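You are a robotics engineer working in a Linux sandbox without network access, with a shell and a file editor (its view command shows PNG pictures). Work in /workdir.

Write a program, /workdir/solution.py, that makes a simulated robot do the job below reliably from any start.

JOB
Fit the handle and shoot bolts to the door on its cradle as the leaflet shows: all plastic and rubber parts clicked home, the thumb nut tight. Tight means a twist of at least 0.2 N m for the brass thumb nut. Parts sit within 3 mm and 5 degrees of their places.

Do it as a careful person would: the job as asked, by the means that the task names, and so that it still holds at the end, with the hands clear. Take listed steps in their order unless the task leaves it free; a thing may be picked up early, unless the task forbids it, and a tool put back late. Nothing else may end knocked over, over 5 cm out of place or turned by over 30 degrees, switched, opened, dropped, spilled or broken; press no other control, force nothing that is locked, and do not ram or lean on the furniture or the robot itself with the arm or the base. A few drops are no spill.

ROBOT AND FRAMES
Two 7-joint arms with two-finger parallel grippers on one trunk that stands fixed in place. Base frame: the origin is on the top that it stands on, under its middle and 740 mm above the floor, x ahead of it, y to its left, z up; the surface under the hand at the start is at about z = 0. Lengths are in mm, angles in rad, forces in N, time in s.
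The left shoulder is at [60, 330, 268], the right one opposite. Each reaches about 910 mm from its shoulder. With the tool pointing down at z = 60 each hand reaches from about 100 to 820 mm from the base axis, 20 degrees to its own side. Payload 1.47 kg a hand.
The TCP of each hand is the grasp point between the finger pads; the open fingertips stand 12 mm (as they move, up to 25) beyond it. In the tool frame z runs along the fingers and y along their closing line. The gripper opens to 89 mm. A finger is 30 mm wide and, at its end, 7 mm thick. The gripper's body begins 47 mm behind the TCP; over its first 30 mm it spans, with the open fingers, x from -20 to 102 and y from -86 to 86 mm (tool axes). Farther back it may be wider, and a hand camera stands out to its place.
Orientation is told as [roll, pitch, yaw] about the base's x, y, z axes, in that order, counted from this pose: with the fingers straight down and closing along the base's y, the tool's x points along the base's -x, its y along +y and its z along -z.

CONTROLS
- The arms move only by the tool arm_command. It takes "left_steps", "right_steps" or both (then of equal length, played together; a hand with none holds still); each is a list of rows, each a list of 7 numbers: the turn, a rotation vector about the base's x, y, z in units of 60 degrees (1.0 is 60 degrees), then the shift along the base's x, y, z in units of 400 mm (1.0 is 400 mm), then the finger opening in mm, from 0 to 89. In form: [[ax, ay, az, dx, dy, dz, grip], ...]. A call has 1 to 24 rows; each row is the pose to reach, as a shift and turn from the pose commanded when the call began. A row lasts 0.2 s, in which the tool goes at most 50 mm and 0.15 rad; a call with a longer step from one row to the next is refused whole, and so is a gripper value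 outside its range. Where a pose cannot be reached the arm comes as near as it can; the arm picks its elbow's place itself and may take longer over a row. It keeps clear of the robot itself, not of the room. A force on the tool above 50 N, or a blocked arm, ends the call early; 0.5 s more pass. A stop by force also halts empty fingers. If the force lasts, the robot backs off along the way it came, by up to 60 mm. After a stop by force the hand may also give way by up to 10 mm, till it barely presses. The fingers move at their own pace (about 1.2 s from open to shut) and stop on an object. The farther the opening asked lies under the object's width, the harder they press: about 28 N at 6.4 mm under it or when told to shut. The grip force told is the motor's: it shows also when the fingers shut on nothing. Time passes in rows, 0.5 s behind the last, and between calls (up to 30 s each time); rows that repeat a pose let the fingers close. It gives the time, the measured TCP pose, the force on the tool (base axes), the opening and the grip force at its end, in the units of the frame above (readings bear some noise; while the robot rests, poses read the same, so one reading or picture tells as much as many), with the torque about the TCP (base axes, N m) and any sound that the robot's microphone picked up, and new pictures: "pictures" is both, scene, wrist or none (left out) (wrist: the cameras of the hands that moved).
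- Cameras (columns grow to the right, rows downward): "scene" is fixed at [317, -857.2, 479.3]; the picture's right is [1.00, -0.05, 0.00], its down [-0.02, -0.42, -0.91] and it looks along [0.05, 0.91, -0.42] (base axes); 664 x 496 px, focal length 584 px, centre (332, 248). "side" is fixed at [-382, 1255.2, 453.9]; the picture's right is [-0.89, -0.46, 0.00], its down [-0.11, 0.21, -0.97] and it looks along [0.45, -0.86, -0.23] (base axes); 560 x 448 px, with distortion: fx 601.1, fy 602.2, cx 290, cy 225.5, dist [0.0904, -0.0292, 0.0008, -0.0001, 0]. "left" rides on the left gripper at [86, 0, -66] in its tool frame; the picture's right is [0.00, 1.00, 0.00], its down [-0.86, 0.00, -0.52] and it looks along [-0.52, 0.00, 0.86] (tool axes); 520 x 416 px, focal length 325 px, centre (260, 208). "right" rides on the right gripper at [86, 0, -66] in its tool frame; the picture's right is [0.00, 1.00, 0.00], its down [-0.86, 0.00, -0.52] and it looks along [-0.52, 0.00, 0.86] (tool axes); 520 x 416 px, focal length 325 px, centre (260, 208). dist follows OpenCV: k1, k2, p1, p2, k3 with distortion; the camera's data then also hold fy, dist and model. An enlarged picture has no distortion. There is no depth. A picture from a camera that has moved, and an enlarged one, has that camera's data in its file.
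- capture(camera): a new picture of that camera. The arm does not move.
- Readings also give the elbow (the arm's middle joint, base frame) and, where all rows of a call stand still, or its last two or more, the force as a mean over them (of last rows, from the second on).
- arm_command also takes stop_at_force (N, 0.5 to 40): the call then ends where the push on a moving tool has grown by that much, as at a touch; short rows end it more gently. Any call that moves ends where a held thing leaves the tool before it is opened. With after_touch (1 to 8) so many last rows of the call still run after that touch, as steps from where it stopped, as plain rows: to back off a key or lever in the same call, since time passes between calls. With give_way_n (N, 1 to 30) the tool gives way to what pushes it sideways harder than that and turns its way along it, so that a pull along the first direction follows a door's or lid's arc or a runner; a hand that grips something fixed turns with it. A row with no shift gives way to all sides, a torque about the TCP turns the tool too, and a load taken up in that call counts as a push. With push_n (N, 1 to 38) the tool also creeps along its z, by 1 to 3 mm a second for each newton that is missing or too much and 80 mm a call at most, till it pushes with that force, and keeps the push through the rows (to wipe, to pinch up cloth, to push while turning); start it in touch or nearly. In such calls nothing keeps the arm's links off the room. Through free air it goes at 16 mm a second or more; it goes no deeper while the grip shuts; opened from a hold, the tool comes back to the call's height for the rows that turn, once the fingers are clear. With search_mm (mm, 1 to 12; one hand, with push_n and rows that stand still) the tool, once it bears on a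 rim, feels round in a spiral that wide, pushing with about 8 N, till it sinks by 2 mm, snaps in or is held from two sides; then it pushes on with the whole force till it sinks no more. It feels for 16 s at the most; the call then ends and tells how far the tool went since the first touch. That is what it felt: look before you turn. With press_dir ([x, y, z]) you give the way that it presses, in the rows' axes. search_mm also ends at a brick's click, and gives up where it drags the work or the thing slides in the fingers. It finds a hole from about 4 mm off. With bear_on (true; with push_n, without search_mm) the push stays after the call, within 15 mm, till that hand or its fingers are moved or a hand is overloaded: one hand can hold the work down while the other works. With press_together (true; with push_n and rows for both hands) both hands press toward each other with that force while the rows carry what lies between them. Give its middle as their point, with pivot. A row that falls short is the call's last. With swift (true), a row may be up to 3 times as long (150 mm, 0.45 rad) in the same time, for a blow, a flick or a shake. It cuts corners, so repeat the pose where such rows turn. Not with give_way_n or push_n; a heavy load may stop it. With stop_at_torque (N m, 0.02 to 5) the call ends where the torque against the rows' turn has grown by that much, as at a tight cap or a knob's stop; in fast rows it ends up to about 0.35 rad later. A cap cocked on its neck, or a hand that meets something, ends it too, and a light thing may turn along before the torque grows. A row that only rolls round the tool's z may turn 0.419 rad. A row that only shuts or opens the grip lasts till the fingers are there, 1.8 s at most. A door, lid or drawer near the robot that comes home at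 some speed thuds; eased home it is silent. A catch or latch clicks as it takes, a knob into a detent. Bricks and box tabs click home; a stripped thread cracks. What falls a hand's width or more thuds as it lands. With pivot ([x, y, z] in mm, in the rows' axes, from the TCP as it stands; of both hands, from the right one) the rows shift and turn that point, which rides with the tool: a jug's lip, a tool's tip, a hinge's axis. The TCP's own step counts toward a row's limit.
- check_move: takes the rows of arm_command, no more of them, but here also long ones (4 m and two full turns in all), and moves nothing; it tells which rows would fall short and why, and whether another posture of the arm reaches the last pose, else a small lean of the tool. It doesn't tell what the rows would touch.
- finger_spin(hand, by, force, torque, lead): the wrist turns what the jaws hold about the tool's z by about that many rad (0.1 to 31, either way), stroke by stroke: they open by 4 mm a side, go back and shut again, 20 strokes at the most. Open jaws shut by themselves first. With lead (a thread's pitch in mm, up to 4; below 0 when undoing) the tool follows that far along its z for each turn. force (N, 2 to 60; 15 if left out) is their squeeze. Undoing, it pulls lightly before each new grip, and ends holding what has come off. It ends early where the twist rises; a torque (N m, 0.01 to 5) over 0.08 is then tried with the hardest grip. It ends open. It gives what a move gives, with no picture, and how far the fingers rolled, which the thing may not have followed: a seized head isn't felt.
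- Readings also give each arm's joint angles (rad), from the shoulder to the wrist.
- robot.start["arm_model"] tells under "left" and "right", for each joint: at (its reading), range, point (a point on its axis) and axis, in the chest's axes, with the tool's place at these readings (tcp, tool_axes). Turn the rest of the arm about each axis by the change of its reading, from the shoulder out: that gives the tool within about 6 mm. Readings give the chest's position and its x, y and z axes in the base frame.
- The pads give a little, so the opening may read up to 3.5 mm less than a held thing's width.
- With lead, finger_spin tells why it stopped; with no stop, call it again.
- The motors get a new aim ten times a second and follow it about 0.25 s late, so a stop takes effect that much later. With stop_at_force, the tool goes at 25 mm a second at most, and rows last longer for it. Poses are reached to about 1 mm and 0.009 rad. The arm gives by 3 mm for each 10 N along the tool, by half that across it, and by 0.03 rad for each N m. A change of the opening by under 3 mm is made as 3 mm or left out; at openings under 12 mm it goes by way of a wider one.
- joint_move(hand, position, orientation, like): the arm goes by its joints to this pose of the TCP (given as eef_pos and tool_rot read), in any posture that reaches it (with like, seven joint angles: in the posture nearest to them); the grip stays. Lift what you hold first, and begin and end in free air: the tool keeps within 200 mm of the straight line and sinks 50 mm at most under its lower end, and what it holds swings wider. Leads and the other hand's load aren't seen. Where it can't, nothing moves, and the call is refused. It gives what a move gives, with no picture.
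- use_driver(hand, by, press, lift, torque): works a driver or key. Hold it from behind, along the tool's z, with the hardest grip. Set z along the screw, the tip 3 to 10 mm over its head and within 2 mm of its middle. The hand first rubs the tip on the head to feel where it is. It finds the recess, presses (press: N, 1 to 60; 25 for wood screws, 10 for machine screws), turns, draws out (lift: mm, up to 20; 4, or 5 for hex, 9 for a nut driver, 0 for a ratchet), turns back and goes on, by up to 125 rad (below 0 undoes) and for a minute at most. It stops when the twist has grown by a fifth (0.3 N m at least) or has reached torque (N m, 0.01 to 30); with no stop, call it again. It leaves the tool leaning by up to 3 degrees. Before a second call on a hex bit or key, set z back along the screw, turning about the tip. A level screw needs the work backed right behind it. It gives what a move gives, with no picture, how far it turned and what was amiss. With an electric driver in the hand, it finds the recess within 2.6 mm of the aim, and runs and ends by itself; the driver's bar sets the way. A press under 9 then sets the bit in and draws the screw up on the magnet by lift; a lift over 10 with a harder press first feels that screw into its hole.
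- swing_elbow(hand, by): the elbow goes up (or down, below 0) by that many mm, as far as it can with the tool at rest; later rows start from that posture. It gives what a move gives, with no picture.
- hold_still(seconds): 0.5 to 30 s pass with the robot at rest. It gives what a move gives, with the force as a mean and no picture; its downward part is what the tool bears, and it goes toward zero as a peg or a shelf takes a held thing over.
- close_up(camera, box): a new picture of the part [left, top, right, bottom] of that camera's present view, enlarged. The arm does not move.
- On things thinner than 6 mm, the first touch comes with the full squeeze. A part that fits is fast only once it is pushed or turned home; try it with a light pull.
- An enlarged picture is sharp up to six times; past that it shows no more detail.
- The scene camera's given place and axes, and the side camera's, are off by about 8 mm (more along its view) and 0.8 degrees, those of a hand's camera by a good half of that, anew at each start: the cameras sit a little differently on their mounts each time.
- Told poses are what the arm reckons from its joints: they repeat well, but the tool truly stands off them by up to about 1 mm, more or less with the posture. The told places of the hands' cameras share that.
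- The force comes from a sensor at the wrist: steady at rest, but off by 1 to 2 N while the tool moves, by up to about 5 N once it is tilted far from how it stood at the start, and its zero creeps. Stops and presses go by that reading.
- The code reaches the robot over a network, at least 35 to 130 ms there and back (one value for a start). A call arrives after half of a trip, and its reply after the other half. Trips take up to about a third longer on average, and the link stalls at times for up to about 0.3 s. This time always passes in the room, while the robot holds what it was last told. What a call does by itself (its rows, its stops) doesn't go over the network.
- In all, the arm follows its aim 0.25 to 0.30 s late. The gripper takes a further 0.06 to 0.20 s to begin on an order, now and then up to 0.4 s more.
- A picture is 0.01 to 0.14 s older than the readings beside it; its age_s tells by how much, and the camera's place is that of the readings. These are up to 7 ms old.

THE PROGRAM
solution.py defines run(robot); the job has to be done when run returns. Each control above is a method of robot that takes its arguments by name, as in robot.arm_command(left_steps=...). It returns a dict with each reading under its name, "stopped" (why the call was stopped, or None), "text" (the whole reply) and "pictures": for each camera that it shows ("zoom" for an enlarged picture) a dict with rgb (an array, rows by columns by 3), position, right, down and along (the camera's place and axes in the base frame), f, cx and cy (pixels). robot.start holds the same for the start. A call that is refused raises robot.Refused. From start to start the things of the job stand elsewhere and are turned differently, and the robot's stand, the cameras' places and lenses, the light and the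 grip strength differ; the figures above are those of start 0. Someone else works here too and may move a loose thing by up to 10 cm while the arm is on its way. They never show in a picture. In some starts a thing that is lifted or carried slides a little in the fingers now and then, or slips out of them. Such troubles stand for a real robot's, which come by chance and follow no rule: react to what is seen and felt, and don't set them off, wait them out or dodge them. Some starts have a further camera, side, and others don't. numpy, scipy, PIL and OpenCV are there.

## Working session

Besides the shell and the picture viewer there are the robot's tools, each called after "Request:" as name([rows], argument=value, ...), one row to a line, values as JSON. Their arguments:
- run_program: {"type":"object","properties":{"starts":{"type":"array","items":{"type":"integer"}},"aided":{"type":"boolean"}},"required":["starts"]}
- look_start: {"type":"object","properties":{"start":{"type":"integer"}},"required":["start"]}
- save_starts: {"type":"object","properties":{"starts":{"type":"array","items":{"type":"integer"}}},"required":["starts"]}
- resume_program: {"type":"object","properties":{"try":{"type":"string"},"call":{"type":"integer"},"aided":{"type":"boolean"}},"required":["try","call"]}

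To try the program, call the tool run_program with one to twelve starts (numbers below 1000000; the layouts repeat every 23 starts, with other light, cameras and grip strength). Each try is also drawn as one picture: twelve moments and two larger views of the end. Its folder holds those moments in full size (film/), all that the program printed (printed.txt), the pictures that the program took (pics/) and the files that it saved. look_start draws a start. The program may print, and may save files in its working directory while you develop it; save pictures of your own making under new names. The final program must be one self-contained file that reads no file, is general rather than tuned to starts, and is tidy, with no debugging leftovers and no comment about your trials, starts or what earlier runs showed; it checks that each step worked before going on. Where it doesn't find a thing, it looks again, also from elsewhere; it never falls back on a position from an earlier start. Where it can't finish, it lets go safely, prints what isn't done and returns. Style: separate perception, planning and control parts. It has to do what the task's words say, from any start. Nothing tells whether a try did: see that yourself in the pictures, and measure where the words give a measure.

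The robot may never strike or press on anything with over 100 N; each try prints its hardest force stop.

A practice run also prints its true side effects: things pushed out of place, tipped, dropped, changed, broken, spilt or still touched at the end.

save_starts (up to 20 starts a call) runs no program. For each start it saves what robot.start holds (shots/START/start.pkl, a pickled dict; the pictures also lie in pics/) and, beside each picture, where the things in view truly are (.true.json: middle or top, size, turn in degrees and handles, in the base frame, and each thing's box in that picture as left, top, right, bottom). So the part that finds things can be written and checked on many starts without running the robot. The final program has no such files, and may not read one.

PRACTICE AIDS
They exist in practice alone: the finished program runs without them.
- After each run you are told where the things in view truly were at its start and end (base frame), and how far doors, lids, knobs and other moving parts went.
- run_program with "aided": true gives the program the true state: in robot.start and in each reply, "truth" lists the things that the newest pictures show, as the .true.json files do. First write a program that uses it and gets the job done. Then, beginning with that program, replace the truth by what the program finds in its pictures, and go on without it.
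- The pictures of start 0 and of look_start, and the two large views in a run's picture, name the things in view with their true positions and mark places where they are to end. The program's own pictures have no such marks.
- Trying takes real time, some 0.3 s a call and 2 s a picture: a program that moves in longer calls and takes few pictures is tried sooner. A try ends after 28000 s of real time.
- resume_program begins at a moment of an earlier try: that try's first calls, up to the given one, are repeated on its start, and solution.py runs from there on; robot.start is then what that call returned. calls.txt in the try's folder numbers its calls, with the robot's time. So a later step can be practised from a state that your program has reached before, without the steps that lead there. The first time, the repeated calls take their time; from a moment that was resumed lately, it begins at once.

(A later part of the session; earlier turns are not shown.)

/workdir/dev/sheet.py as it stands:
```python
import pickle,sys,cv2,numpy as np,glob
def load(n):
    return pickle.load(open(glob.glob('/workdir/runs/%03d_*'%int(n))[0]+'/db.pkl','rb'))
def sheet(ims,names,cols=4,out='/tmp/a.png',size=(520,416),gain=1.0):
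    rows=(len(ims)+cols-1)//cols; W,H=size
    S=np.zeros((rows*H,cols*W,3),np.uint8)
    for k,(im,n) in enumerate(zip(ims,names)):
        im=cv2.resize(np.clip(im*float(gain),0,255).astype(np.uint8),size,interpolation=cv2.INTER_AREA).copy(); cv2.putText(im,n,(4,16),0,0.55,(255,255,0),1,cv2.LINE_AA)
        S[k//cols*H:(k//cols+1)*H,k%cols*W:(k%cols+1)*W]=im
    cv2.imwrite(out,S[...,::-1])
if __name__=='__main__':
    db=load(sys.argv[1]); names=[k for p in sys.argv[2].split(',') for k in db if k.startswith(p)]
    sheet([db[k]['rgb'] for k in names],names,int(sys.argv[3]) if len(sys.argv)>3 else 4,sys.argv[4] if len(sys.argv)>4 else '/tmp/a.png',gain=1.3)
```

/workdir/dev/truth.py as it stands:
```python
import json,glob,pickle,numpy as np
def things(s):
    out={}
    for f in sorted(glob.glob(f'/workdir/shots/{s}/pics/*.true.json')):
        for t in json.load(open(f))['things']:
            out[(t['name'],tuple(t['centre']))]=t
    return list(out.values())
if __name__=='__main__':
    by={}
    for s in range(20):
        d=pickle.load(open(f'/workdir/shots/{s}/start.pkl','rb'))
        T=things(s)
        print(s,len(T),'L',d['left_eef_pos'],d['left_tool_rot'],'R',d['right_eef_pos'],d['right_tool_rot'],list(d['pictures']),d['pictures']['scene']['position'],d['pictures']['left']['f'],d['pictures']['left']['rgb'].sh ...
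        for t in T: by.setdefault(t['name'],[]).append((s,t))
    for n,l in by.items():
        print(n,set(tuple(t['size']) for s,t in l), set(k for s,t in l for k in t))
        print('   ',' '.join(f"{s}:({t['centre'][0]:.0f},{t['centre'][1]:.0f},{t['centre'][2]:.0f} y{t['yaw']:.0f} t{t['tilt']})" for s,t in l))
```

```bash
cd /workdir && cat src/60_control.py; cat dev/drop.py; cat dev/sum.sh; cat dev/v.py; cat dev/rp.py
```

```text
# ======================================================================================
# Control
# ======================================================================================

class Trouble(Exception):
    """A step did not go as planned."""


class Rig:
    """The robot, with its newest readings."""

    def __init__(self, robot):
        self.robot, self.readings = robot, robot.start
        self.hands = [Hand(self, side, name) for side, name in enumerate(("left", "right"))]
        self.clicks = 0  # those that were heard, less those that were heard coming undone
        self.loss = {}  # where the hands stood when a held thing fell

    def call(self, control, **arguments):
        try:
            self.readings = getattr(self.robot, control)(**arguments)
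        except self.robot.Refused as refusal:
            raise Trouble(f"{control} was refused: {refusal}") from None
        heard = str(self.readings.get("heard"))
        self.clicks += heard.count("snap") + heard.count("click") - heard.count("pop")
        if "left the tool" in str(self.readings["stopped"]):
            self.loss = {hand: hand.pose for hand in self.hands}
        return self.readings

    def play(self, paths, **options):
        """Runs rows that take each hand through its poses; tells why they were stopped."""
        steps = {hand.name + "_steps": hand.rows(path) for hand, path in paths.items()}
        reply = self.call("arm_command", **steps, **options)
        short = {what: why for what, why in reply.items() if "out of reach" in what}
        for hand, path in paths.items():
            if any(hand.name in what for what in short) and distance(hand.pose, path[-1]) > 8:
                hand.beyond.append(path[-1])
        return reply["stopped"] or next(iter(short.values()), None)

    def move(self, targets, stride=45.0, rest=0, **options):
        """Takes hands straight to their targets, by so many mm a row, and rests for some rows."""
        steps = {hand: difference(target, hand.pose) for hand, target in targets.items()}
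        count = int(np.ceil(max(max(np.linalg.norm(s[:3]) / 0.14, np.linalg.norm(s[3:]) / stride, 1)
                                for s in steps.values())))
        calls = int(np.ceil(count / (24 - rest)))
        count = int(np.ceil(count / calls))
        shares = np.minimum(np.arange(1, count + rest + 1) / count, 1) / calls
        for _ in range(calls):
            paths = {hand: [moved(hand.pose, step * share) for share in shares] for hand, step in steps.items()}
            stopped = self.play(paths, **options)
            if stopped:
                return stopped
        return None


class Hand:
    """One arm with its gripper and its camera."""

    def __init__(self, rig, side, name):
        self.rig, self.side, self.name = rig, side, name
        start = rig.readings
        chest = pose(np.array(start["chest axes"]).T, start["chest position"])
        self.kinematics = Kinematics(start["arm_model"][name], chest)
        self.opening = min(self.gap, 89.0)
        self.lens = View(start["pictures"][name], name)
        self.mount = inverse(self.pose) @ self.lens.told
        self.correction = np.eye(4)
        self.parked = False
        self.beyond = []  # poses that the arm would not go to

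    def _reading(self, key):
        return self.rig.readings[f"{self.name}_{key}"]

    @property
    def pose(self):
        return pose(Rotation.from_euler("xyz", self._reading("tool_rot")).as_matrix() @ TOOL_DOWN,
                    self._reading("eef_pos"))

    @property
    def joints(self):
        return np.array(self._reading("joint angles"))

    @property
    def gap(self):
        return self._reading("finger_gap")

    @property
    def force(self):
        return np.array(self._reading("force"))

    @property
    def twist(self):
        return float(self.pose[:3, 2] @ self._reading("wrist_torque"))

    def holds(self, width):
        return max(width - 6, 1.5) < self.gap < width + 2.5

    def rows(self, path):
        scale = np.repeat([PI / 3, 400.0], 3)
        return [[*map(float, difference(T, self.pose) / scale), float(self.opening)] for T in path]

    def move(self, target, **options):
        return self.rig.move({self: target}, **options)

    def reach(self, target, **options):
        """A straight move that has to arrive, or else is taken back."""
        start = self.pose
        if distance(start, target) > 1.5:
            stopped = self.move(target, **options)
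            if distance(self.pose, target) > (3 if stopped else 8):
                self.move(start, stride=30)
                raise Trouble(f"the {self.name} hand did not get there: {stopped}")

    def rise(self, height):
        """Goes straight up, and on where only a change of its load has stopped it."""
        top = shifted(self.pose, height * Z)
        if "left the tool" in (self.move(top, stride=30) or ""):
            self.move(top, stride=30)

    def jaws(self, opening):
        if abs(opening - self.opening) > 2:
            self.opening = opening
            self.rig.play({self: [self.pose]})

    def bear_down(self, rows, **options):
        """Pushes straight down for some rows."""
        return self.rig.play({self: [self.pose] * rows}, press_dir=[0, 0, -1], **options)

    def change_push(self, newtons):
        """Presses down so much harder, or less, making up for how the arm yields: upward and outward."""
        outward = unit((self.pose[:3, 3] - self.kinematics.shoulder) * (1, 1, 0))
        self.move(shifted(self.pose, -newtons * (0.25 * outward + 0.5 * Z)), stride=7 if newtons < 0 else 2)

    def _swing(self, target, joints):
        orientation = Rotation.from_matrix(target[:3, :3] @ TOOL_DOWN).as_euler("xyz")
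        stopped = self.rig.call("joint_move", hand=self.name, position=target[:3, 3].tolist(),
                                orientation=orientation.tolist(), like=joints.tolist())["stopped"]
        if stopped:
            raise Trouble(f"the {self.name} arm was stopped: {stopped}")

    def lead(self, tools):
        """Takes the tool through a line of poses that lie close together."""
        path = [self.pose]
        for T in tools:
            step = difference(T, path[-1])
            count = int(max(np.linalg.norm(step[:3]) / 0.12, np.linalg.norm(step[3:]) / 40)) + 1
            path += [moved(path[-1], step * (k + 1) / count) for k in range(count)]
        for k in range(1, len(path), 18):
            rows = path[k:k + 18]
            stopped = self.rig.play({self: rows})
            if distance(self.pose, rows[-1]) > 5:
                reached = int(np.argmin([distance(self.pose, T) for T in path]))
                for T in path[max(reached - 4, 0):max(reached, 1)][::-1]:
                    self.move(T)
                raise Trouble(f"the {self.name} arm was stopped: {stopped}")

    def follow(self, outward, joints, inward):
        """Takes a planned way. Where the arm won't go by its joints, the tool is led along the same path."""
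        self.parked = False
        for T in outward:
            self.reach(T)
        tools = [*self.kinematics.chain(joints)[0][:-1], inward[0]]
        span = np.abs(joints[-1] - joints[0])
        ends = np.linspace(0, len(joints) - 1, int(max(span[0] / 1.1, span[4] / 1.6)) + 2).round().astype(int)
        for first, last in zip(ends, ends[1:]):
            try:
                self._swing(tools[last], joints[last])
            except Trouble:
                if distance(self.pose, tools[first]) > 20:
                    raise
                self.lead(tools[first + 1:last + 1])
        for T in inward:
            self.reach(T)

    def _close_up(self, corner, size):
        box = [*map(float, corner), *map(float, np.minimum(corner + size, self.lens.size))]
        return self.rig.robot.close_up(camera=self.name, box=box)["pictures"]["zoom"]

    def _view(self, picture):
        return View(picture, self.name, self.correction, finger_solids(self.gap).placed(self.pose))

    def look(self, point, width):
        """An enlarged view that shows so many mm around a point."""
        self.lens.pose = self.pose @ self.mount @ self.correction
        size = self.lens.size * np.clip(width / self.lens.pixel_size(point) / self.lens.size[1], 1 / 6, 1)
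        corner = np.clip(self.lens.project(point) - size / 2, 0, self.lens.size - size)
        return self._view(self._close_up(corner, size))

    def overview(self):
        """The camera's whole view, put together from four enlarged tiles of matched brightness."""
        size = self.lens.size / 2
        pictures = [self._close_up(size * corner, size) for corner in ((0, 0), (1, 0), (0, 1), (1, 1))]
        a, b, c, d = (picture["rgb"].astype(np.float32) + 1 for picture in pictures)
        b *= np.median(a[:, -1] / b[:, 0], axis=0)
        c *= np.median(a[-1] / c[0], axis=0)
        d *= np.median(b[-1] / d[0], axis=0)
        return self._view(dict(pictures[0], rgb=np.vstack([np.hstack([a, b]), np.hstack([c, d])])))


# practice only: lets each kind of part fall once on its way
_go=Worker.go
def _dgo(self,hand,target,alone=True):
    if not hasattr(self,'_rng'):
        self._rng=np.random.default_rng(int(abs(hash(tuple(np.round(self.rig.robot.start['pictures']['scene']['position'],1))))%2**31)+DROPSEED); self._dropped={}
    if self.load and self.load[0] is hand and hand.holds(self.load[3]) and distance(hand.pose,target)>60:
        part=self.load[1]; k=part.kind
        if self._dropped.get(k,0)<DROPS.get(k.name,0) and (lies_over(self.bench.cradle,Thing(k.shape,target@self.load[2],k)) or self._rng.random()<.25):
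            self._dropped[k]=self._dropped.get(k,0)+1
            back=(hand.pose-target)[:3,3]*(1,1,0); way=np.linalg.norm(back)
            s=self._rng.uniform(0,min(way,170)); T=shifted(target,unit(back)*s+np.r_[self._rng.normal(0,15,2),self._rng.uniform(15,50)])
            try: _go(self,hand,T,alone)
            except Trouble: return _go(self,hand,target,alone)
            end=shifted(T,-unit(back)*self._rng.uniform(0,60))
            print('FORCED DROP',k.name,apply(hand.pose@self.load[2],k.middle).round())
            self.rig.loss={h:h.pose for h in self.hands}
            hand.opening=min(hand.gap+14,89); hand.move(end,stride=20); hand.move(hand.pose); hand.jaws(0)
            if not hand.holds(self.load[3]): raise Trouble('forced: the held thing left the tool')
    return _go(self,hand,target,alone)
Worker.go=_dgo
DROPSEED=0
DROPS={k.name:1 for k in KINDS}
#!/bin/bash
# sum.sh RUN starts: troubles only
r=$1; shift
for s in "$@"; do echo "== $s snaps $(grep -c "'snap'" /workdir/runs/$(printf %03d $r)_start$s/out.txt) searches $(grep -c search_mm /workdir/runs/$(printf %03d $r)_start$s/out.txt)"; python /workdir/dev/v.py $r $s 0 9999 0 | sed "s|'head pan, tilt': \[[^]]*\],* *||; s| {}||" | grep -v "STOP [0-9]* ([a-z]* hand): F *$\|< journey\|heard': 'snap'}\|done:\|< calibrate\|mount\|< try_twist\|finge\b\|search_mm\|joint_move REFUSED\|< placement\|== recover\|All steps\|left the tool *$" | cut -c1-150 | uniq -f1 -c | sed 's/^ *1 //'; done
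"""v.py RUN START [from_t] [to_t] [level]: compact log. level 0: events only, 1: + fits, 2: all"""
import sys,re,glob
run,start=int(sys.argv[1]),sys.argv[2]
t0=float(sys.argv[3]) if len(sys.argv)>3 else 0; t1=float(sys.argv[4]) if len(sys.argv)>4 else 1e9
lv=int(sys.argv[5]) if len(sys.argv)>5 else 0
t=0
for l in open(glob.glob('/workdir/runs/%03d_start%s/out.txt'%(run,start))[0]):
    l=l.rstrip()
    m=re.match(r'#\d+ t([\d.]+)',l)
    if m: t=float(m.group(1))
    if not t0<=t<=t1: continue
    l=re.sub(r",? ?'stops so far': '[^']*'",'',l).replace(' {}','')
    l=re.sub(r",? ?'hardest press of[^']*': '[^']*'",'',l).replace(' {}','').replace("'stop_at_force'",'saf').replace("'press_dir': [0, 0, -1], ",'').replace('it sank and bears again, or is held from two sides','sank').replace('bolt guide','guide'); l=re.sub(r'<bound method.*','',l); l=re.sub(r'(f\d+)_\w+',r'\1',l)
    if l.startswith('#'):
        odd='REFUSED' in l or 'heard' in l or re.search(r'g[\d.]+/\d+ +[a-zA-Z]{2}',l) and not re.search(r'STOP \d+ \(\w+ hand\): F *$',l)
        if lv>=2 or odd or lv==1 and ('STOP' in l or 'push_n' in l): print(l[:260])
    elif l.startswith('  >') or l.startswith('  seat'):
        if lv>=1: print(re.sub(r'^(  > \w+) \[.*?\] =',r'\1',l)[:200])
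    elif l.startswith('  scan'):
        if lv>=1: print(l[:900].replace('bolt guide','guide').replace('shoot bolt','bolt').replace(', ',','))
    elif l.startswith('  < route') or l.startswith('  < journey') or l.startswith('  < placement'):
        print(re.sub(r' -> \[.*?\]','',l,count=1)[:230])
    elif l.startswith('==') or l.startswith('  <'):
        if re.match(r'== (pick|place|lower|seat_under)',l) or re.match(r'  < \w+ True',l) or l.startswith('  < seat_under') : continue
        if lv>=1 or l.startswith('  <') and 'touch' not in l or re.match('== (recover|make_room)',l): print('%.0f'%t,l[:120])
    elif l.strip(): print('%.0f'%t,l[:250])
"""replay of a run with its own solution.py; load(run,start) -> (namespace, go)"""
import glob,io,contextlib,sys
import lib
def load(run,start):
    d=glob.glob('/workdir/runs/%03d_start%s'%(run,start))[0]
    text=open(d+'/solution.py').read(); text=text[:text.index('\nVERBOSE=True')]
    ns={'__name__':'replayed'}; exec(compile(text,'old','exec'),ns)
    rp=lib.Replay(lib.readlog(run,start)); ns['RP']=rp
    def go():
        try: ns['run'](rp)
        except rp.End as e: print('END',e)
    return ns,go
```

```bash
cd /workdir; python dev/v.py 47 4 0 9999 0 | cut -c1-200 | tail -70 | head -60
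```

```text
1014 == make_room crank@[277.8 -266.6 67.6 y150.3 t108.1] (B[259.9 -373.8 66.0 y-0.2 t0.0])
1014   < shove (right [291.7 -250.8 83.2 y150.0 t167.4] [-10.0, -17.3, 0.0] False) 2.5s
  < journey (inf None None) 13.9s
1048 == make_room crank@[269.6 -279.6 67.6 y143.2 t108.4] (B[259.9 -373.8 66.0 y-0.2 t0.0])
1048   < shove (right [229.7 -260.7 83.2 y60.0 t167.4] [17.3, -10.0, 0.0] False) 2.0s
  < journey (inf None None) 14.3s
1077 == make_room crank@[285.8 -290.4 67.6 y136.0 t108.1] (B[259.9 -373.8 66.0 y-0.2 t0.0])
1077   < shove (right [319.4 -318.6 80.9 y-120.0 t180.0] [-17.3, 10.0, 0.0] False) 2.6s
  < journey (inf None None) 13.3s
1114 == make_room crank@[269.3 -279.0 67.6 y134.0 t108.0] (B[259.9 -373.8 66.0 y-0.2 t0.0])
1114   < shove (right [229.4 -259.9 83.2 y60.0 t167.4] [17.3, -10.0, 0.0] False) 2.0s
  < journey (inf None None) 14.6s
1144 == make_room crank@[282.7 -287.0 67.6 y126.0 t108.0] (B[259.9 -373.8 66.0 y-0.2 t0.0])
1144   < shove (right [249.0 -258.3 83.2 y45.0 t167.4] [14.1, -14.1, 0.0] False) 2.3s
  < journey (inf None None) 13.8s
1176 == make_room crank@[295.0 -302.2 67.6 y117.3 t108.0] (B[259.9 -373.8 66.0 y-0.2 t0.0])
1176   < shove (right [320.0 -337.8 80.9 y45.0 t180.0] [-14.1, 14.1, 0.0] False) 2.6s
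  < journey (inf None None) 13.7s
1208 == make_room crank@[282.2 -288.0 67.6 y113.0 t108.1] (B[259.9 -373.8 66.0 y-0.2 t0.0])
1208   < shove (right [249.1 -259.2 83.2 y45.0 t167.4] [14.1, -14.1, 0.0] False) 2.5s
  < journey (inf None None) 13.6s
1240 == make_room crank@[293.8 -300.6 67.6 y109.4 t108.0] (B[259.9 -373.8 66.0 y-0.2 t0.0])
1240   < shove (right [318.4 -335.1 80.9 y45.0 t180.0] [-14.1, 14.1, 0.0] False) 2.5s
  < journey (inf None None) 12.5s
1271 == make_room crank@[285.1 -289.0 67.6 y92.5 t108.1] (B[259.9 -373.8 66.0 y-0.2 t0.0])
1271   < shove (right [253.2 -259.3 83.2 y45.0 t167.4] [14.1, -14.1, 0.0] False) 2.2s
  < journey (inf None None) 13.3s
1302 == make_room crank@[292.8 -298.3 67.6 y86.5 t108.0] (B[259.9 -373.8 66.0 y-0.2 t0.0])
1302   < shove (right [278.0 -339.0 84.0 y165.0 t156.5] [5.2, 19.3, 0.0] False) 2.5s
  < journey (inf None None) 14.0s
1332 == make_room crank@[293.6 -279.9 67.6 y93.4 t108.1] (B[259.9 -373.8 66.0 y-0.2 t0.0])
1332   < shove (right [256.8 -268.3 83.2 y75.0 t167.4] [19.3, -5.2, 0.0] False) 2.7s
  < journey (inf None None) 13.7s
1362 == make_room crank@[308.9 -286.9 67.6 y79.8 t107.9] (B[259.9 -373.8 66.0 y-0.2 t0.0])
1362   < shove (right [312.6 -242.7 80.9 y-15.0 t180.0] [-5.2, -19.3, 0.0] False) 2.4s
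  < journey (inf None None) 14.1s
1394 == make_room crank@[302.8 -305.1 67.6 y74.7 t107.8] (B[259.9 -373.8 66.0 y-0.2 t0.0])
1394   < shove (right [316.5 -339.9 80.9 y-150.0 t180.0] [-10.0, 17.3, 0.0] False) 2.7s
  < journey (inf None None) 13.8s
1426 == make_room crank@[299.3 -298.7 67.6 y58.3 t107.9] (B[259.9 -373.8 66.0 y-0.2 t0.0])
1426   < shove (right [314.3 -257.0 80.9 y-30.0 t180.0] [-10.0, -17.3, 0.0] False) 2.6s
  < journey (inf None None) 14.8s
1455 == make_room crank@[289.8 -316.1 67.6 y58.3 t107.7] (B[259.9 -373.8 66.0 y-0.2 t0.0])
1455   < shove (right [287.0 -361.4 84.0 y180.0 t156.5] [0.0, 20.0, 0.0] False) 2.5s
  < journey (inf None None) 14.6s
1488 == make_room crank@[291.1 -306.8 67.6 y42.0 t107.8] (B[259.9 -373.8 66.0 y-0.2 t0.0])
1488   < shove (right [281.2 -267.4 83.2 y15.0 t167.4] [5.2, -19.3, 0.0] False) 2.6s
  < journey (inf None None) 13.9s
1520 == make_room crank@[294.1 -321.9 67.6 y37.4 t108.1] (B[259.9 -373.8 66.0 y-0.2 t0.0])
1520   < shove (right [285.0 -283.4 83.2 y15.0 t167.4] [5.2, -19.3, 0.0] False) 2.8s
  < journey (inf None None) 13.5s
1553 == make_room crank@[296.6 -338.1 67.6 y27.8 t108.1] (B[259.9 -373.8 66.0 y-0.2 t0.0])
1553   < shove (right [317.0 -355.2 81.0 y-135.0 t180.0] [-14.1, 14.1, 0.0] False) 2.5s
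  < journey (inf None None) 14.0s
1588 == make_room crank@[290.4 -329.3 67.6 y38.7 t107.7] (B[259.9 -373.8 66.0 y-0.2 t0.0])
1588   < shove (right [304.3 -347.5 83.2 y30.0 t167.4] [-10.0, 17.3, 0.0] False) 2.6s
  < journey (inf None None) 14.4s
1619 == make_room crank@[282.4 -318.0 67.6 y33.6 t108.2] (B[259.9 -373.8 66.0 y-0.2 t0.0])
1619   < shove (right [316.3 -289.4 80.9 y-60.0 t180.0] [-17.3, -10.0, 0.0] False) 2.7s
  < journey (inf None None) 14.1s
```

```bash
cd /workdir && python dev/v.py 47 21 0 9999 0 | cut -c1-200 | tail -150 | head -70
```

```text
  < placement Grip(r [560.2 128.6 28.5 y59.9 t176.6] w12/21 room2.2 hold[55.5, 0.6, 10.8]) 0.6s
  < journey (8.92 Grip(l [565.0 136.5 26.5 y-119.9 t180.0] w12/28 room0.9 hold[62.0, -0.0, 0.9]) Grip(l [239.0 -112.9 100.7 y-89.6 t180.0] w12/21 room4.9 hold[62.0, 0.0, 0.9] -> [239.4 -174.9 74.2 y90
#635 t1133.0 arm_c {'push_n': 8, 'search_mm': 3} l 240.0,-111.2,101.8 -0.007,0.007,1.546 F2.0,-2.3,0.7 g12.0/28 STOP 4 (left hand): sank {'the left tool went since the first touch': [-1.6, 6.2, 0.0]}
1135   < lower False 0.0s
1184   < lower False 0.1s
  < journey (6.40 Grip(l [246.2 -126.5 99.7 y-97.0 t150.7] w12/28 room5.1 hold[62.8, 0.3, 0.1]) Grip(l [242.0 -122.9 97.3 y-93.3 t153.8] w12/21 room1.9 hold[62.8, 0.3, 0.1] -> [239.4 -174.9 74.2 y90.4
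#698 t1286.5 arm_c {'push_n': 8, 'search_mm': 3} l 242.1,-125.5,100.4 0.161,-0.438,1.572 F1.2,0.0,2.5 g12.5/28 STOP 4 (left hand): sank {'the left tool went since the first touch': [-1.9, -2.5, 0.1]}
1288   < lower False 0.0s
  < placement Grip(l [242.4 -122.2 98.2 y-92.0 t157.8] w12/21 room2.1 hold[61.8, 0.1, 0.2]) 0.0s
1342   < lower False 0.1s
  < placement Grip(l [242.5 -120.5 99.0 y-91.5 t161.1] w12/21 room2.4 hold[62.0, -0.1, 0.5]) 0.0s
#740 t1363.8 arm_c {'push_n': 8, 'search_mm': 3} l 244.5,-119.6,100.6 0.146,-0.306,1.527 F1.0,-1.2,1.9 g12.0/28 STOP 4 (left hand): sank {'the left tool went since the first touch': [0.7, 3.9, -8.2]}
#743 t1373.7 arm_c {'push_n': 8, 'search_mm': 3} l 241.4,-119.0,100.6 0.131,-0.302,1.529 F2.3,-1.3,0.9 g12.5/28 STOP 4 (left hand): sank {'the left tool went since the first touch': [-3.3, 1.7, 0.0]}
1376   < lower False 0.0s
1378 == recover left
  < placement Grip(l [562.5 126.9 34.3 y-121.9 t161.0] w14/24 room3.9 hold[61.3, -0.1, 0.0]) 0.8s
1388 the shoot bolt did not go into its place
  < journey (10.16 Grip(l [559.8 128.9 27.8 y-119.6 t170.0] w12/28 room0.3 hold[52.0, -0.0, 2.7]) Grip(l [239.0 -118.5 102.1 y-89.6 t170.0] w12/21 room4.4 hold[52.0, 0.0, 2.7] -> [239.4 -174.9 74.2 y9
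  < journey (9.30 Grip(l [242.7 -122.2 101.9 y89.4 t171.6] w12/28 room3.5 hold[49.5, -0.0, 0.0]) Grip(l [239.0 -121.0 99.5 y90.4 t170.0] w12/21 room1.8 hold[49.5, 0.0, 0.0] -> [239.4 -174.9 74.2 y90.4
1529   < lower False 0.1s
#820 t1552.8 arm_c {'push_n': 8, 'search_mm': 3} l 237.9,-120.8,102.0 0.022,-0.215,-1.574 F0.3,0.0,1.7 g12.0/28 STOP 4 (left hand): sank {'the left tool went since the first touch': [-3.6, 4.0, -4.1]}
1575   < lower False 0.1s
1625   < lower False 0.1s
1628 == recover left
  < placement Grip(l [600.3 129.9 29.3 y119.8 t170.2] w14/23 room1.7 hold[50.4, -0.6, -1.0]) 0.7s
1639 the shoot bolt did not go into its place
  < journey (10.06 Grip(l [599.5 131.6 28.0 y-60.2 t170.0] w12/28 room0.4 hold[52.0, -0.0, 1.1]) Grip(l [239.0 -118.5 102.1 y-89.6 t170.0] w12/21 room4.4 hold[52.0, 0.0, 1.1] -> [239.4 -174.9 78.0 y90
  < journey (inf None None) 0.2s
1737 == make_room shoot bolt@[233.3 -189.3 57.7 y71.8 t12.9] (B[279.4 -175.2 70.2 y-90.1 t0.0])
  < journey (inf None None) 0.2s
1751 == make_room shoot bolt@[232.6 -189.7 56.8 y72.1 t9.7] (B[279.4 -175.2 70.2 y-90.1 t0.0])
1751   < shove (right [299.0 -123.0 82.3 y60.0 t180.0] [-17.3, 10.0, 0.0] False) 3.2s
1777   < inspect False 6.9s
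1809   < inspect False 6.0s
  < journey (inf None None) 0.2s
1828 == make_room shoot bolt@[233.1 -188.4 60.6 y72.7 t14.7] (B[279.4 -175.2 70.2 y-90.1 t0.0])
  < journey (inf None None) 0.2s
1842 == make_room shoot bolt@[233.2 -189.6 57.2 y73.1 t9.2] (B[279.4 -175.2 70.2 y-90.1 t0.0])
1842   < shove (right [176.3 -174.0 86.1 y-45.0 t156.5] [14.1, 14.1, 0.0] False) 2.5s
  < journey (inf None None) 0.2s
1869 == make_room shoot bolt@[233.6 -189.4 57.4 y73.2 t9.9] (B[279.4 -175.2 70.2 y-90.1 t0.0])
1869   < shove (right [289.1 -4.5 118.2 y150.0 t180.0] [20.0, 34.6, 0.0] True) 5.2s
  < journey (inf None None) 0.2s
1899 == make_room shoot bolt@[232.6 -189.8 56.3 y73.0 t10.5] (B[279.4 -175.2 70.2 y-90.1 t0.0])
1899   < shove (right [308.8 -149.7 81.7 y45.0 t180.0] [-14.1, 14.1, 0.0] False) 3.6s
  < journey (inf None None) 0.2s
1923 == make_room shoot bolt@[234.4 -190.2 55.2 y73.3 t16.5] (B[279.4 -175.2 70.2 y-90.1 t0.0])
1923   < shove (right [309.7 -150.2 79.6 y45.0 t180.0] [-14.1, 14.1, 0.0] False) 1.7s
  < journey (inf None None) 0.2s
1946 == make_room shoot bolt@[233.1 -189.5 57.4 y73.1 t10.5] (B[279.4 -175.2 70.2 y-90.1 t0.0])
1946   < shove (right [174.5 -146.4 85.9 y120.0 t156.5] [17.3, 10.0, 0.0] False) 2.4s
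  < journey (inf None None) 0.2s
1970 == make_room shoot bolt@[233.3 -189.5 57.4 y73.1 t9.5] (B[279.4 -175.2 70.2 y-90.1 t0.0])
1970   < shove (right [176.5 -175.4 87.0 y-45.0 t148.2] [14.1, 14.1, 0.0] False) 2.2s
  < journey (inf None None) 0.2s
1995 == make_room shoot bolt@[234.2 -189.0 58.4 y72.6 t18.5] (B[279.4 -175.2 70.2 y-90.1 t0.0])
1995   < shove (right [294.0 -8.8 113.6 y150.0 t180.0] [20.0, 34.6, 0.0] True) 5.4s
  < journey (inf None None) 0.2s
2026 == make_room shoot bolt@[232.8 -189.4 57.2 y72.6 t10.9] (B[279.4 -175.2 70.2 y-90.1 t0.0])
2026   < shove (right [309.2 -149.1 82.4 y45.0 t180.0] [-14.1, 14.1, 0.0] False) 2.5s
2049   < inspect False 6.6s
2083   < inspect False 6.4s
  < journey (inf None None) 0.2s
2101 == make_room shoot bolt@[233.6 -189.1 58.7 y72.0 t20.2] (B[279.4 -175.2 70.2 y-90.1 t0.0])
  < journey (inf None None) 0.2s
2115 == make_room shoot bolt@[232.9 -189.4 57.2 y72.7 t9.3] (B[279.4 -175.2 70.2 y-90.1 t0.0])
2115   < shove (right [176.5 -174.2 86.0 y-45.0 t156.5] [14.1, 14.1, 0.0] False) 2.5s
  < journey (inf None None) 0.2s
2141 == make_room shoot bolt@[232.9 -189.3 57.0 y72.7 t9.4] (B[279.4 -175.2 70.2 y-90.1 t0.0])
2141   < shove (right [174.4 -146.5 85.7 y120.0 t156.5] [17.3, 10.0, 0.0] False) 2.2s
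```

```bash
cd /workdir && python dev/v.py 47 4 600 1015 0 | cut -c1-200 | tail -30; cat dev/sim.py | head -60; cat dev/lib.py | sed -n 1,200p | grep -n "class Replay" -A40
```

```text
  < journey (inf None None) 0.2s
788 == make_room crank@[313.6 -308.9 67.5 y141.5 t108.4] (B[259.9 -373.8 66.0 y-0.2 t0.0])
788   < shove (right [318.2 -279.8 80.8 y-15.0 t180.0] [-10.4, -38.6, 0.0] False) 2.2s
  < journey (inf None None) 0.2s
808 == make_room crank@[302.9 -335.3 67.6 y165.3 t108.3] (B[259.9 -373.8 66.0 y-0.2 t0.0])
808   < shove (right [259.7 -339.0 84.0 y90.0 t156.5] [20.0, 0.0, 0.0] False) 2.3s
  < journey (inf None None) 0.2s
828 == make_room crank@[313.3 -336.0 67.6 y153.3 t108.4] (B[259.9 -373.8 66.0 y-0.2 t0.0])
828   < shove (right [320.0 -381.3 80.9 y-75.0 t180.0] [-15.5, 58.0, 0.0] False) 2.4s
  < journey (inf None None) 13.5s
850 == make_room crank@[309.4 -286.9 67.6 y127.1 t108.0] (B[259.9 -373.8 66.0 y-0.2 t0.0])
850   < shove (right [313.8 -252.1 80.9 y165.0 t180.0] [-5.2, -19.3, 0.0] False) 2.2s
884   < inspect False 4.6s
  < journey (inf None None) 0.2s
890 == make_room crank@[306.9 -291.3 67.5 y143.9 t108.3] (B[259.9 -373.8 66.0 y-0.2 t0.0])
  < journey (inf None None) 0.2s
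894 == make_room crank@[306.9 -291.4 67.5 y143.9 t108.3] (B[259.9 -373.8 66.0 y-0.2 t0.0])
894   < shove (right [313.6 -339.7 81.7 y-165.0 t159.9] [-5.2, 19.3, 0.0] False) 2.6s
  < journey (inf None None) 14.8s
916 == make_room crank@[300.0 -278.6 67.6 y156.2 t108.2] (B[259.9 -373.8 66.0 y-0.2 t0.0])
916   < shove (right [310.3 -319.9 83.2 y15.0 t167.4] [-5.2, 19.3, 0.0] False) 2.7s
  < journey (inf None None) 14.4s
949 == make_room crank@[296.6 -265.4 67.6 y152.2 t108.2] (B[259.9 -373.8 66.0 y-0.2 t0.0])
949   < shove (right [307.3 -247.5 80.9 y-30.0 t180.0] [-10.0, -17.3, 0.0] False) 2.4s
  < journey (inf None None) 13.7s
982 == make_room crank@[290.1 -279.9 67.6 y153.1 t108.3] (B[259.9 -373.8 66.0 y-0.2 t0.0])
982   < shove (right [316.0 -316.3 80.9 y-135.0 t180.0] [-14.1, 14.1, 0.0] False) 2.5s
  < journey (inf None None) 14.2s
1014 == make_room crank@[277.8 -266.6 67.6 y150.3 t108.1] (B[259.9 -373.8 66.0 y-0.2 t0.0])
1014   < shove (right [291.7 -250.8 83.2 y150.0 t167.4] [-10.0, -17.3, 0.0] False) 2.5s
"""planner on the true layouts"""
import time
from lib import *
from truth import things
NAMES={'handle':HANDLE,'crank':CRANK,'shoot bolt':BOLT,'washer':WASHER,'bush':BUSH,'clip':CLIP,'buffer':BUFFER,'guide':GUIDE,'nut':NUT}
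def true_pose(t):
    k=next(v for n,v in NAMES.items() if n in t['name']); yaw,tilt=np.radians([t['yaw'],t['tilt']])
    if 5<t['tilt']<175: R=turn((yaw+PI/2)*Z)@turn(tilt*X)
    else: R=turn((yaw+(0 if k in(HANDLE,BOLT) else PI/2))*Z)@turn(tilt*X)
    T=pose(R,np.array(t['centre'])-R@k.middle)
    low=apply(T,k.shape.solids.corners)[:,2].min(); g=min((0,12,14,17,21.5),key=lambda z:abs(z-low))
    return k,shifted(T,(g-low)*Z) if abs(g-low)<1.6 else T
LEAF=[-62,-45,13,3,5,0,3,10,4,20,0,5,0,65,-3,30,0,39,29,16,30,0,20]
def mkbench(s):
    T=things(s); b=Bench(); g=lambda n:[t for t in T if n in t['name']]
    d=g('panel')[0]; w=g('washer')[0]['centre']; cy=round((w[1]+255-25)/50)*50+25
    b.door=b.add(DOOR,at(d['centre'][0]-4,d['centre'][1],0,np.radians(d['yaw']+90))); b.cradle=b.add(CRADLE,at(w[0]-135.5 if s==20 else 274.5,cy))
    b.board=b.add(BOARD,at(w[0]-90,w[1]-54)); bs=g('shoot bolt'); m=np.mean([t['centre'] for t in bs],axis=0)
    b.add(RACK,at(m[0],m[1],0,np.radians(bs[0]['yaw'])))
    b.foreign=robot_room()+surroundings_room().placed(b.cradle.pose)+LEAFLET.solids.placed(at(549-50*(s==20),cy+LEAF[s]))+other_kit_room().placed(at(314-50*(s==20),cy+550))+LEAFLET.solids.placed(at(530,cy+800))
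    for t in T:
        if 'panel' not in t['name']: k,P=true_pose(t); b.add(k.shape,P,k,1.0)
    class R: start=pickle.load(open('/workdir/shots/%d/start.pkl'%s,'rb'))
    return b,R
def seats(b,k):
    D=b.cradle.pose@at(z=52)
    return {HANDLE:[(D@at(-15,0,-40,-PI/2),2.5)],BUSH:[(D@at(-15,0,6),2.5)],CRANK:[(D@at(-15,0,14),.5)],BOLT:[(D@at(-15-20*s,0,18.2,s*PI/2),4) for s in(1,-1)],CLIP:[(D@at(-15+20*s,0,22),2.5) for s in(1,-1)],
     GUIDE:[(D@at(x,y,18.2),2.5) for x,y in GUIDE_BOSSES],WASHER:[(D@at(-15,0,30),3)],NUT:[(D@at(-15,0,33),6.5)],BUFFER:[(D@at(x,y,12),2.5) for x,y in BUFFER_BOSSES]}[k]
def desc(g): return '%s%.0f° w%.0f/%.0f r%.1f'%(g.hand.name[0],np.degrees(angle(g.tool[:3,2],-Z)),g.width,g.opening,g.room)
def teleport(rig,hand,T):
    rig.readings=dict(rig.readings); n=hand.name
    rig.readings[n+'_eef_pos']=T[:3,3]; rig.readings[n+'_tool_rot']=Rotation.from_matrix(T[:3,:3]@TOOL_DOWN).as_euler('xyz'); rig.readings[n+'_joint angles']=hand.kinematics.solve(T)[0][0]; rig.readings[n+'_finger_gap']=30.
def ways(rig,P,a,z):
    teleport(rig,a.hand,P.parking(a.hand)); out=''
    for g in (a,z):
        T=shifted(g.tool,55*Z); out+='' if P.way(g.hand,T) else ' NOWAY'; teleport(rig,g.hand,T)
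    return out
def move(b,rig,p,goals,limit):
    k=p.kind; lines=[]; worst=0
    for hop in range(6):
        t=time.time(); P=Planner(b,rig.hands,[p]); c,a,z=P.journey(p,goals)
        if a is None:
            t=time.time(); sh=P.shove(p); print('  NO PLAN',k.name,p.middle.round(),np.degrees(angle(p.pose[:3,2],Z)).round(),'shove',sh and (sh[0].name,sh[1][:3,3].round(),round(np.degrees(angle(sh[1][:3,2],-Z))),sh[2].round(),'DRAG'*sh[3]),'%.1fs'%(time.time()-t))
            if not sh: return False
            p.pose=shifted(p.pose,sh[2]); continue
        hold=inverse(a.part)@a.tool; w=ways(rig,P,a,z); done=not goals or z.berth is goals[0]; worst=max(worst,c+100*bool(w))
        lines.append('%s c%.1f %s>%s %s tip%s%s'%(p.middle.round().astype(int).tolist(),c,desc(a),desc(z),'goal' if done else '',apply(hold,fingertip(a.width)*Z).round(1).tolist(),w)); p.pose=z.berth.pose
        if done: break
    if worst>limit: print('  ',k.name,' | '.join(lines))
    return True
if __name__=='__main__':
 limit=float(sys.argv[1])
 for s in map(int,sys.argv[2:]):
  b,R=mkbench(s); rig=Rig(R); print('START',s)
  for p in b.loose():
    if np.all(np.abs(apply(inverse(b.cradle.pose),p.middle)[:2])<(76,196)): move(b,rig,p,[],limit/2)
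  for k in(HANDLE,BUSH,CRANK,BOLT,CLIP,GUIDE,WASHER,NUT,BUFFER):
    if k is BUSH:
        g=Planner(b,rig.hands,[b.door]).door_grips([b.door.pose,b.cradle.pose@at(z=52),b.door.pose])
        if g is None or limit<1: print('   door',g and [(x[:3,3].round().tolist(),round(np.degrees(angle(x[:3,2],-Z)))) for x in g.values()])
78:class Replay:
79-    class Refused(Exception): pass
80-    class End(BaseException): pass
81-    def __init__(s,log): s.log=log; s.start=unpack(log[0][2]); s.n=0
82-    def __getattr__(s,name):
83-        def call(**kw):
84-            s.n+=1
85-            if s.n>=len(s.log): raise s.End('end of log')
86-            n,k,r=s.log[s.n]
87-            if n!=name: raise s.End('call %d: %s but log has %s'%(s.n,name,n))
88-            if isinstance(r,str): raise s.Refused(r)
89-            return unpack(r)
90-        return call
91-def survey(run,start):
92-    log=readlog(run,start); rp=Replay(log); rig=Rig(rp); out=[]
93-    while rp.n+1<len(log):
94-        n,kw,r=log[rp.n+1]
95-        if n=='close_up':
96-            h=rig.hands[kw['camera']=='right']; v=h.overview(); v.hand=h; out.append(v)
97-        else:
98-            try: rig.call(n)
99-            except rp.Refused: pass
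100-    return rig,out
```

```bash
cd /workdir && python dev/v.py 47 21 700 1200 0 | cut -c1-200 | tail -40; ls runs/047_start21 | head -20; ls runs/047_start21/film
```

```text
  < journey (9.68 Grip(r [296.2 146.7 34.9 y157.4 t158.8] w12/28 room2.8 hold[54.1, -0.2, 0.4]) Grip(r [235.4 -113.0 101.8 y-92.2 t160.3] w12/21 room1.3 hold[54.1, -0.2, 0.4] -> [239.4 -174.9 78.0 y90
#451 t767.7 arm_c {'push_n': 8, 'search_mm': 3} r 235.3,-119.1,106.9 -0.147,0.309,1.524 F-0.5,-0.6,1.0 g12.0/28 STOP 4 (right hand): sank {'the right tool went since the first touch': [-0.5, -3.1, -5.
770   < lower False 0.0s
#465 t792.9 arm_c {'push_n': 8, 'search_mm': 3} r 238.3,-113.4,103.8 -0.135,0.306,1.534 F-0.7,-0.1,0.3 g12.0/28 STOP 4 (right hand): sank {'the right tool went since the first touch': [1.8, -4.6, -2.5
814   < lower False 0.1s
#483 t831.9 arm_c {'push_n': 8, 'search_mm': 3} r 234.6,-114.0,104.2 -0.162,0.297,1.531 F2.1,-0.4,-0.2 g12.0/28 STOP 4 (right hand): sank {'the right tool went since the first touch': [-3.0, -1.1, 0.1
#486 t846.3 arm_c {'push_n': 8, 'search_mm': 3} r 235.3,-116.8,103.9 -0.15,0.281,1.536 F2.9,0.5,-0.4 g12.0/28 STOP 4 (right hand): sank {'the right tool went since the first touch': [0.5, -2.9, 0.0]}
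848   < lower False 0.1s
850 == recover right
  < placement Grip(r [594.4 133.7 32.8 y-62.0 t160.3] w14/23 room2.3 hold[53.1, 0.7, 0.2]) 0.7s
861 the shoot bolt did not go into its place
  < journey (10.05 Grip(l [598.1 137.3 26.2 y-59.3 t180.0] w12/28 room0.6 hold[62.0, 0.0, 0.9]) Grip(l [239.0 -112.9 100.7 y-89.6 t180.0] w12/21 room4.9 hold[62.0, 0.0, 0.9] -> [239.4 -174.9 74.2 y90.
867 == make_room shoot bolt@[629.8 84.0 -0.3 y120.7 t0.0] (B[239.4 -174.9 70.2 y90.4 t0.0])
867   < shove (right [640.6 165.2 26.5 y90.0 t159.9] [-20.0, 0.0, 0.0] False) 3.2s
  < journey (11.13 Grip(l [598.7 137.5 26.9 y-59.4 t179.8] w12/28 room1.2 hold[62.0, -0.0, 1.9]) Grip(l [239.0 -112.9 101.7 y-89.6 t180.0] w12/21 room5.9 hold[62.0, 0.0, 1.9] -> [239.4 -174.9 74.2 y90
  < journey (12.56 Grip(r [240.7 -122.3 98.6 y90.4 t176.7] w12/28 room2.1 hold[52.0, -0.3, -0.1]) Grip(r [235.8 -123.0 99.5 y90.4 t172.0] w12/21 room1.8 hold[52.0, -0.3, -0.1] -> [239.4 -174.9 74.2 y9
  < journey (11.44 Grip(r [241.1 -121.0 98.5 y90.4 t176.8] w12/28 room2.0 hold[52.0, -0.3, -0.1]) Grip(r [235.8 -123.0 99.5 y90.4 t172.0] w12/21 room1.8 hold[52.0, -0.3, -0.1] -> [239.4 -174.9 74.2 y9
  < journey (10.66 Grip(r [242.0 -126.1 96.2 y88.8 t166.0] w12/28 room1.5 hold[52.5, -0.0, 5.6]) Grip(r [239.1 -126.9 97.7 y90.4 t170.0] w12/21 room3.9 hold[52.5, -0.0, 5.6] -> [239.4 -174.9 78.0 y90.
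  < placement None 0.0s
  < placement None 0.0s
  < placement Grip(r [560.2 128.6 28.5 y59.9 t176.6] w12/21 room2.2 hold[55.5, 0.6, 10.8]) 0.6s
  < journey (8.92 Grip(l [565.0 136.5 26.5 y-119.9 t180.0] w12/28 room0.9 hold[62.0, -0.0, 0.9]) Grip(l [239.0 -112.9 100.7 y-89.6 t180.0] w12/21 room4.9 hold[62.0, 0.0, 0.9] -> [239.4 -174.9 74.2 y90
#635 t1133.0 arm_c {'push_n': 8, 'search_mm': 3} l 240.0,-111.2,101.8 -0.007,0.007,1.546 F2.0,-2.3,0.7 g12.0/28 STOP 4 (left hand): sank {'the left tool went since the first touch': [-1.6, 6.2, 0.0]}
1135   < lower False 0.0s
1184   < lower False 0.1s
calls.txt
f001_find_door.jpg
f002_find_door.jpg
f003_find_door.jpg
f004_find_door.jpg
f005_find_door.jpg
f006_fit.jpg
f007_fit.jpg
f008_fit.jpg
f009_fit.jpg
f010_fit.jpg
f011_fit.jpg
f012_fit.jpg
f013_fit.jpg
f014_fit.jpg
f015_fit.jpg
f016_fit.jpg
f017_fit.jpg
f018_fit.jpg
f019_fit.jpg
00_0s.png
01_59s.png
02_143s.png
03_271s.png
04_427s.png
05_662s.png
06_959s.png
07_1183s.png
08_1466s.png
09_1917s.png
10_2367s.png
11_2801s.png
```

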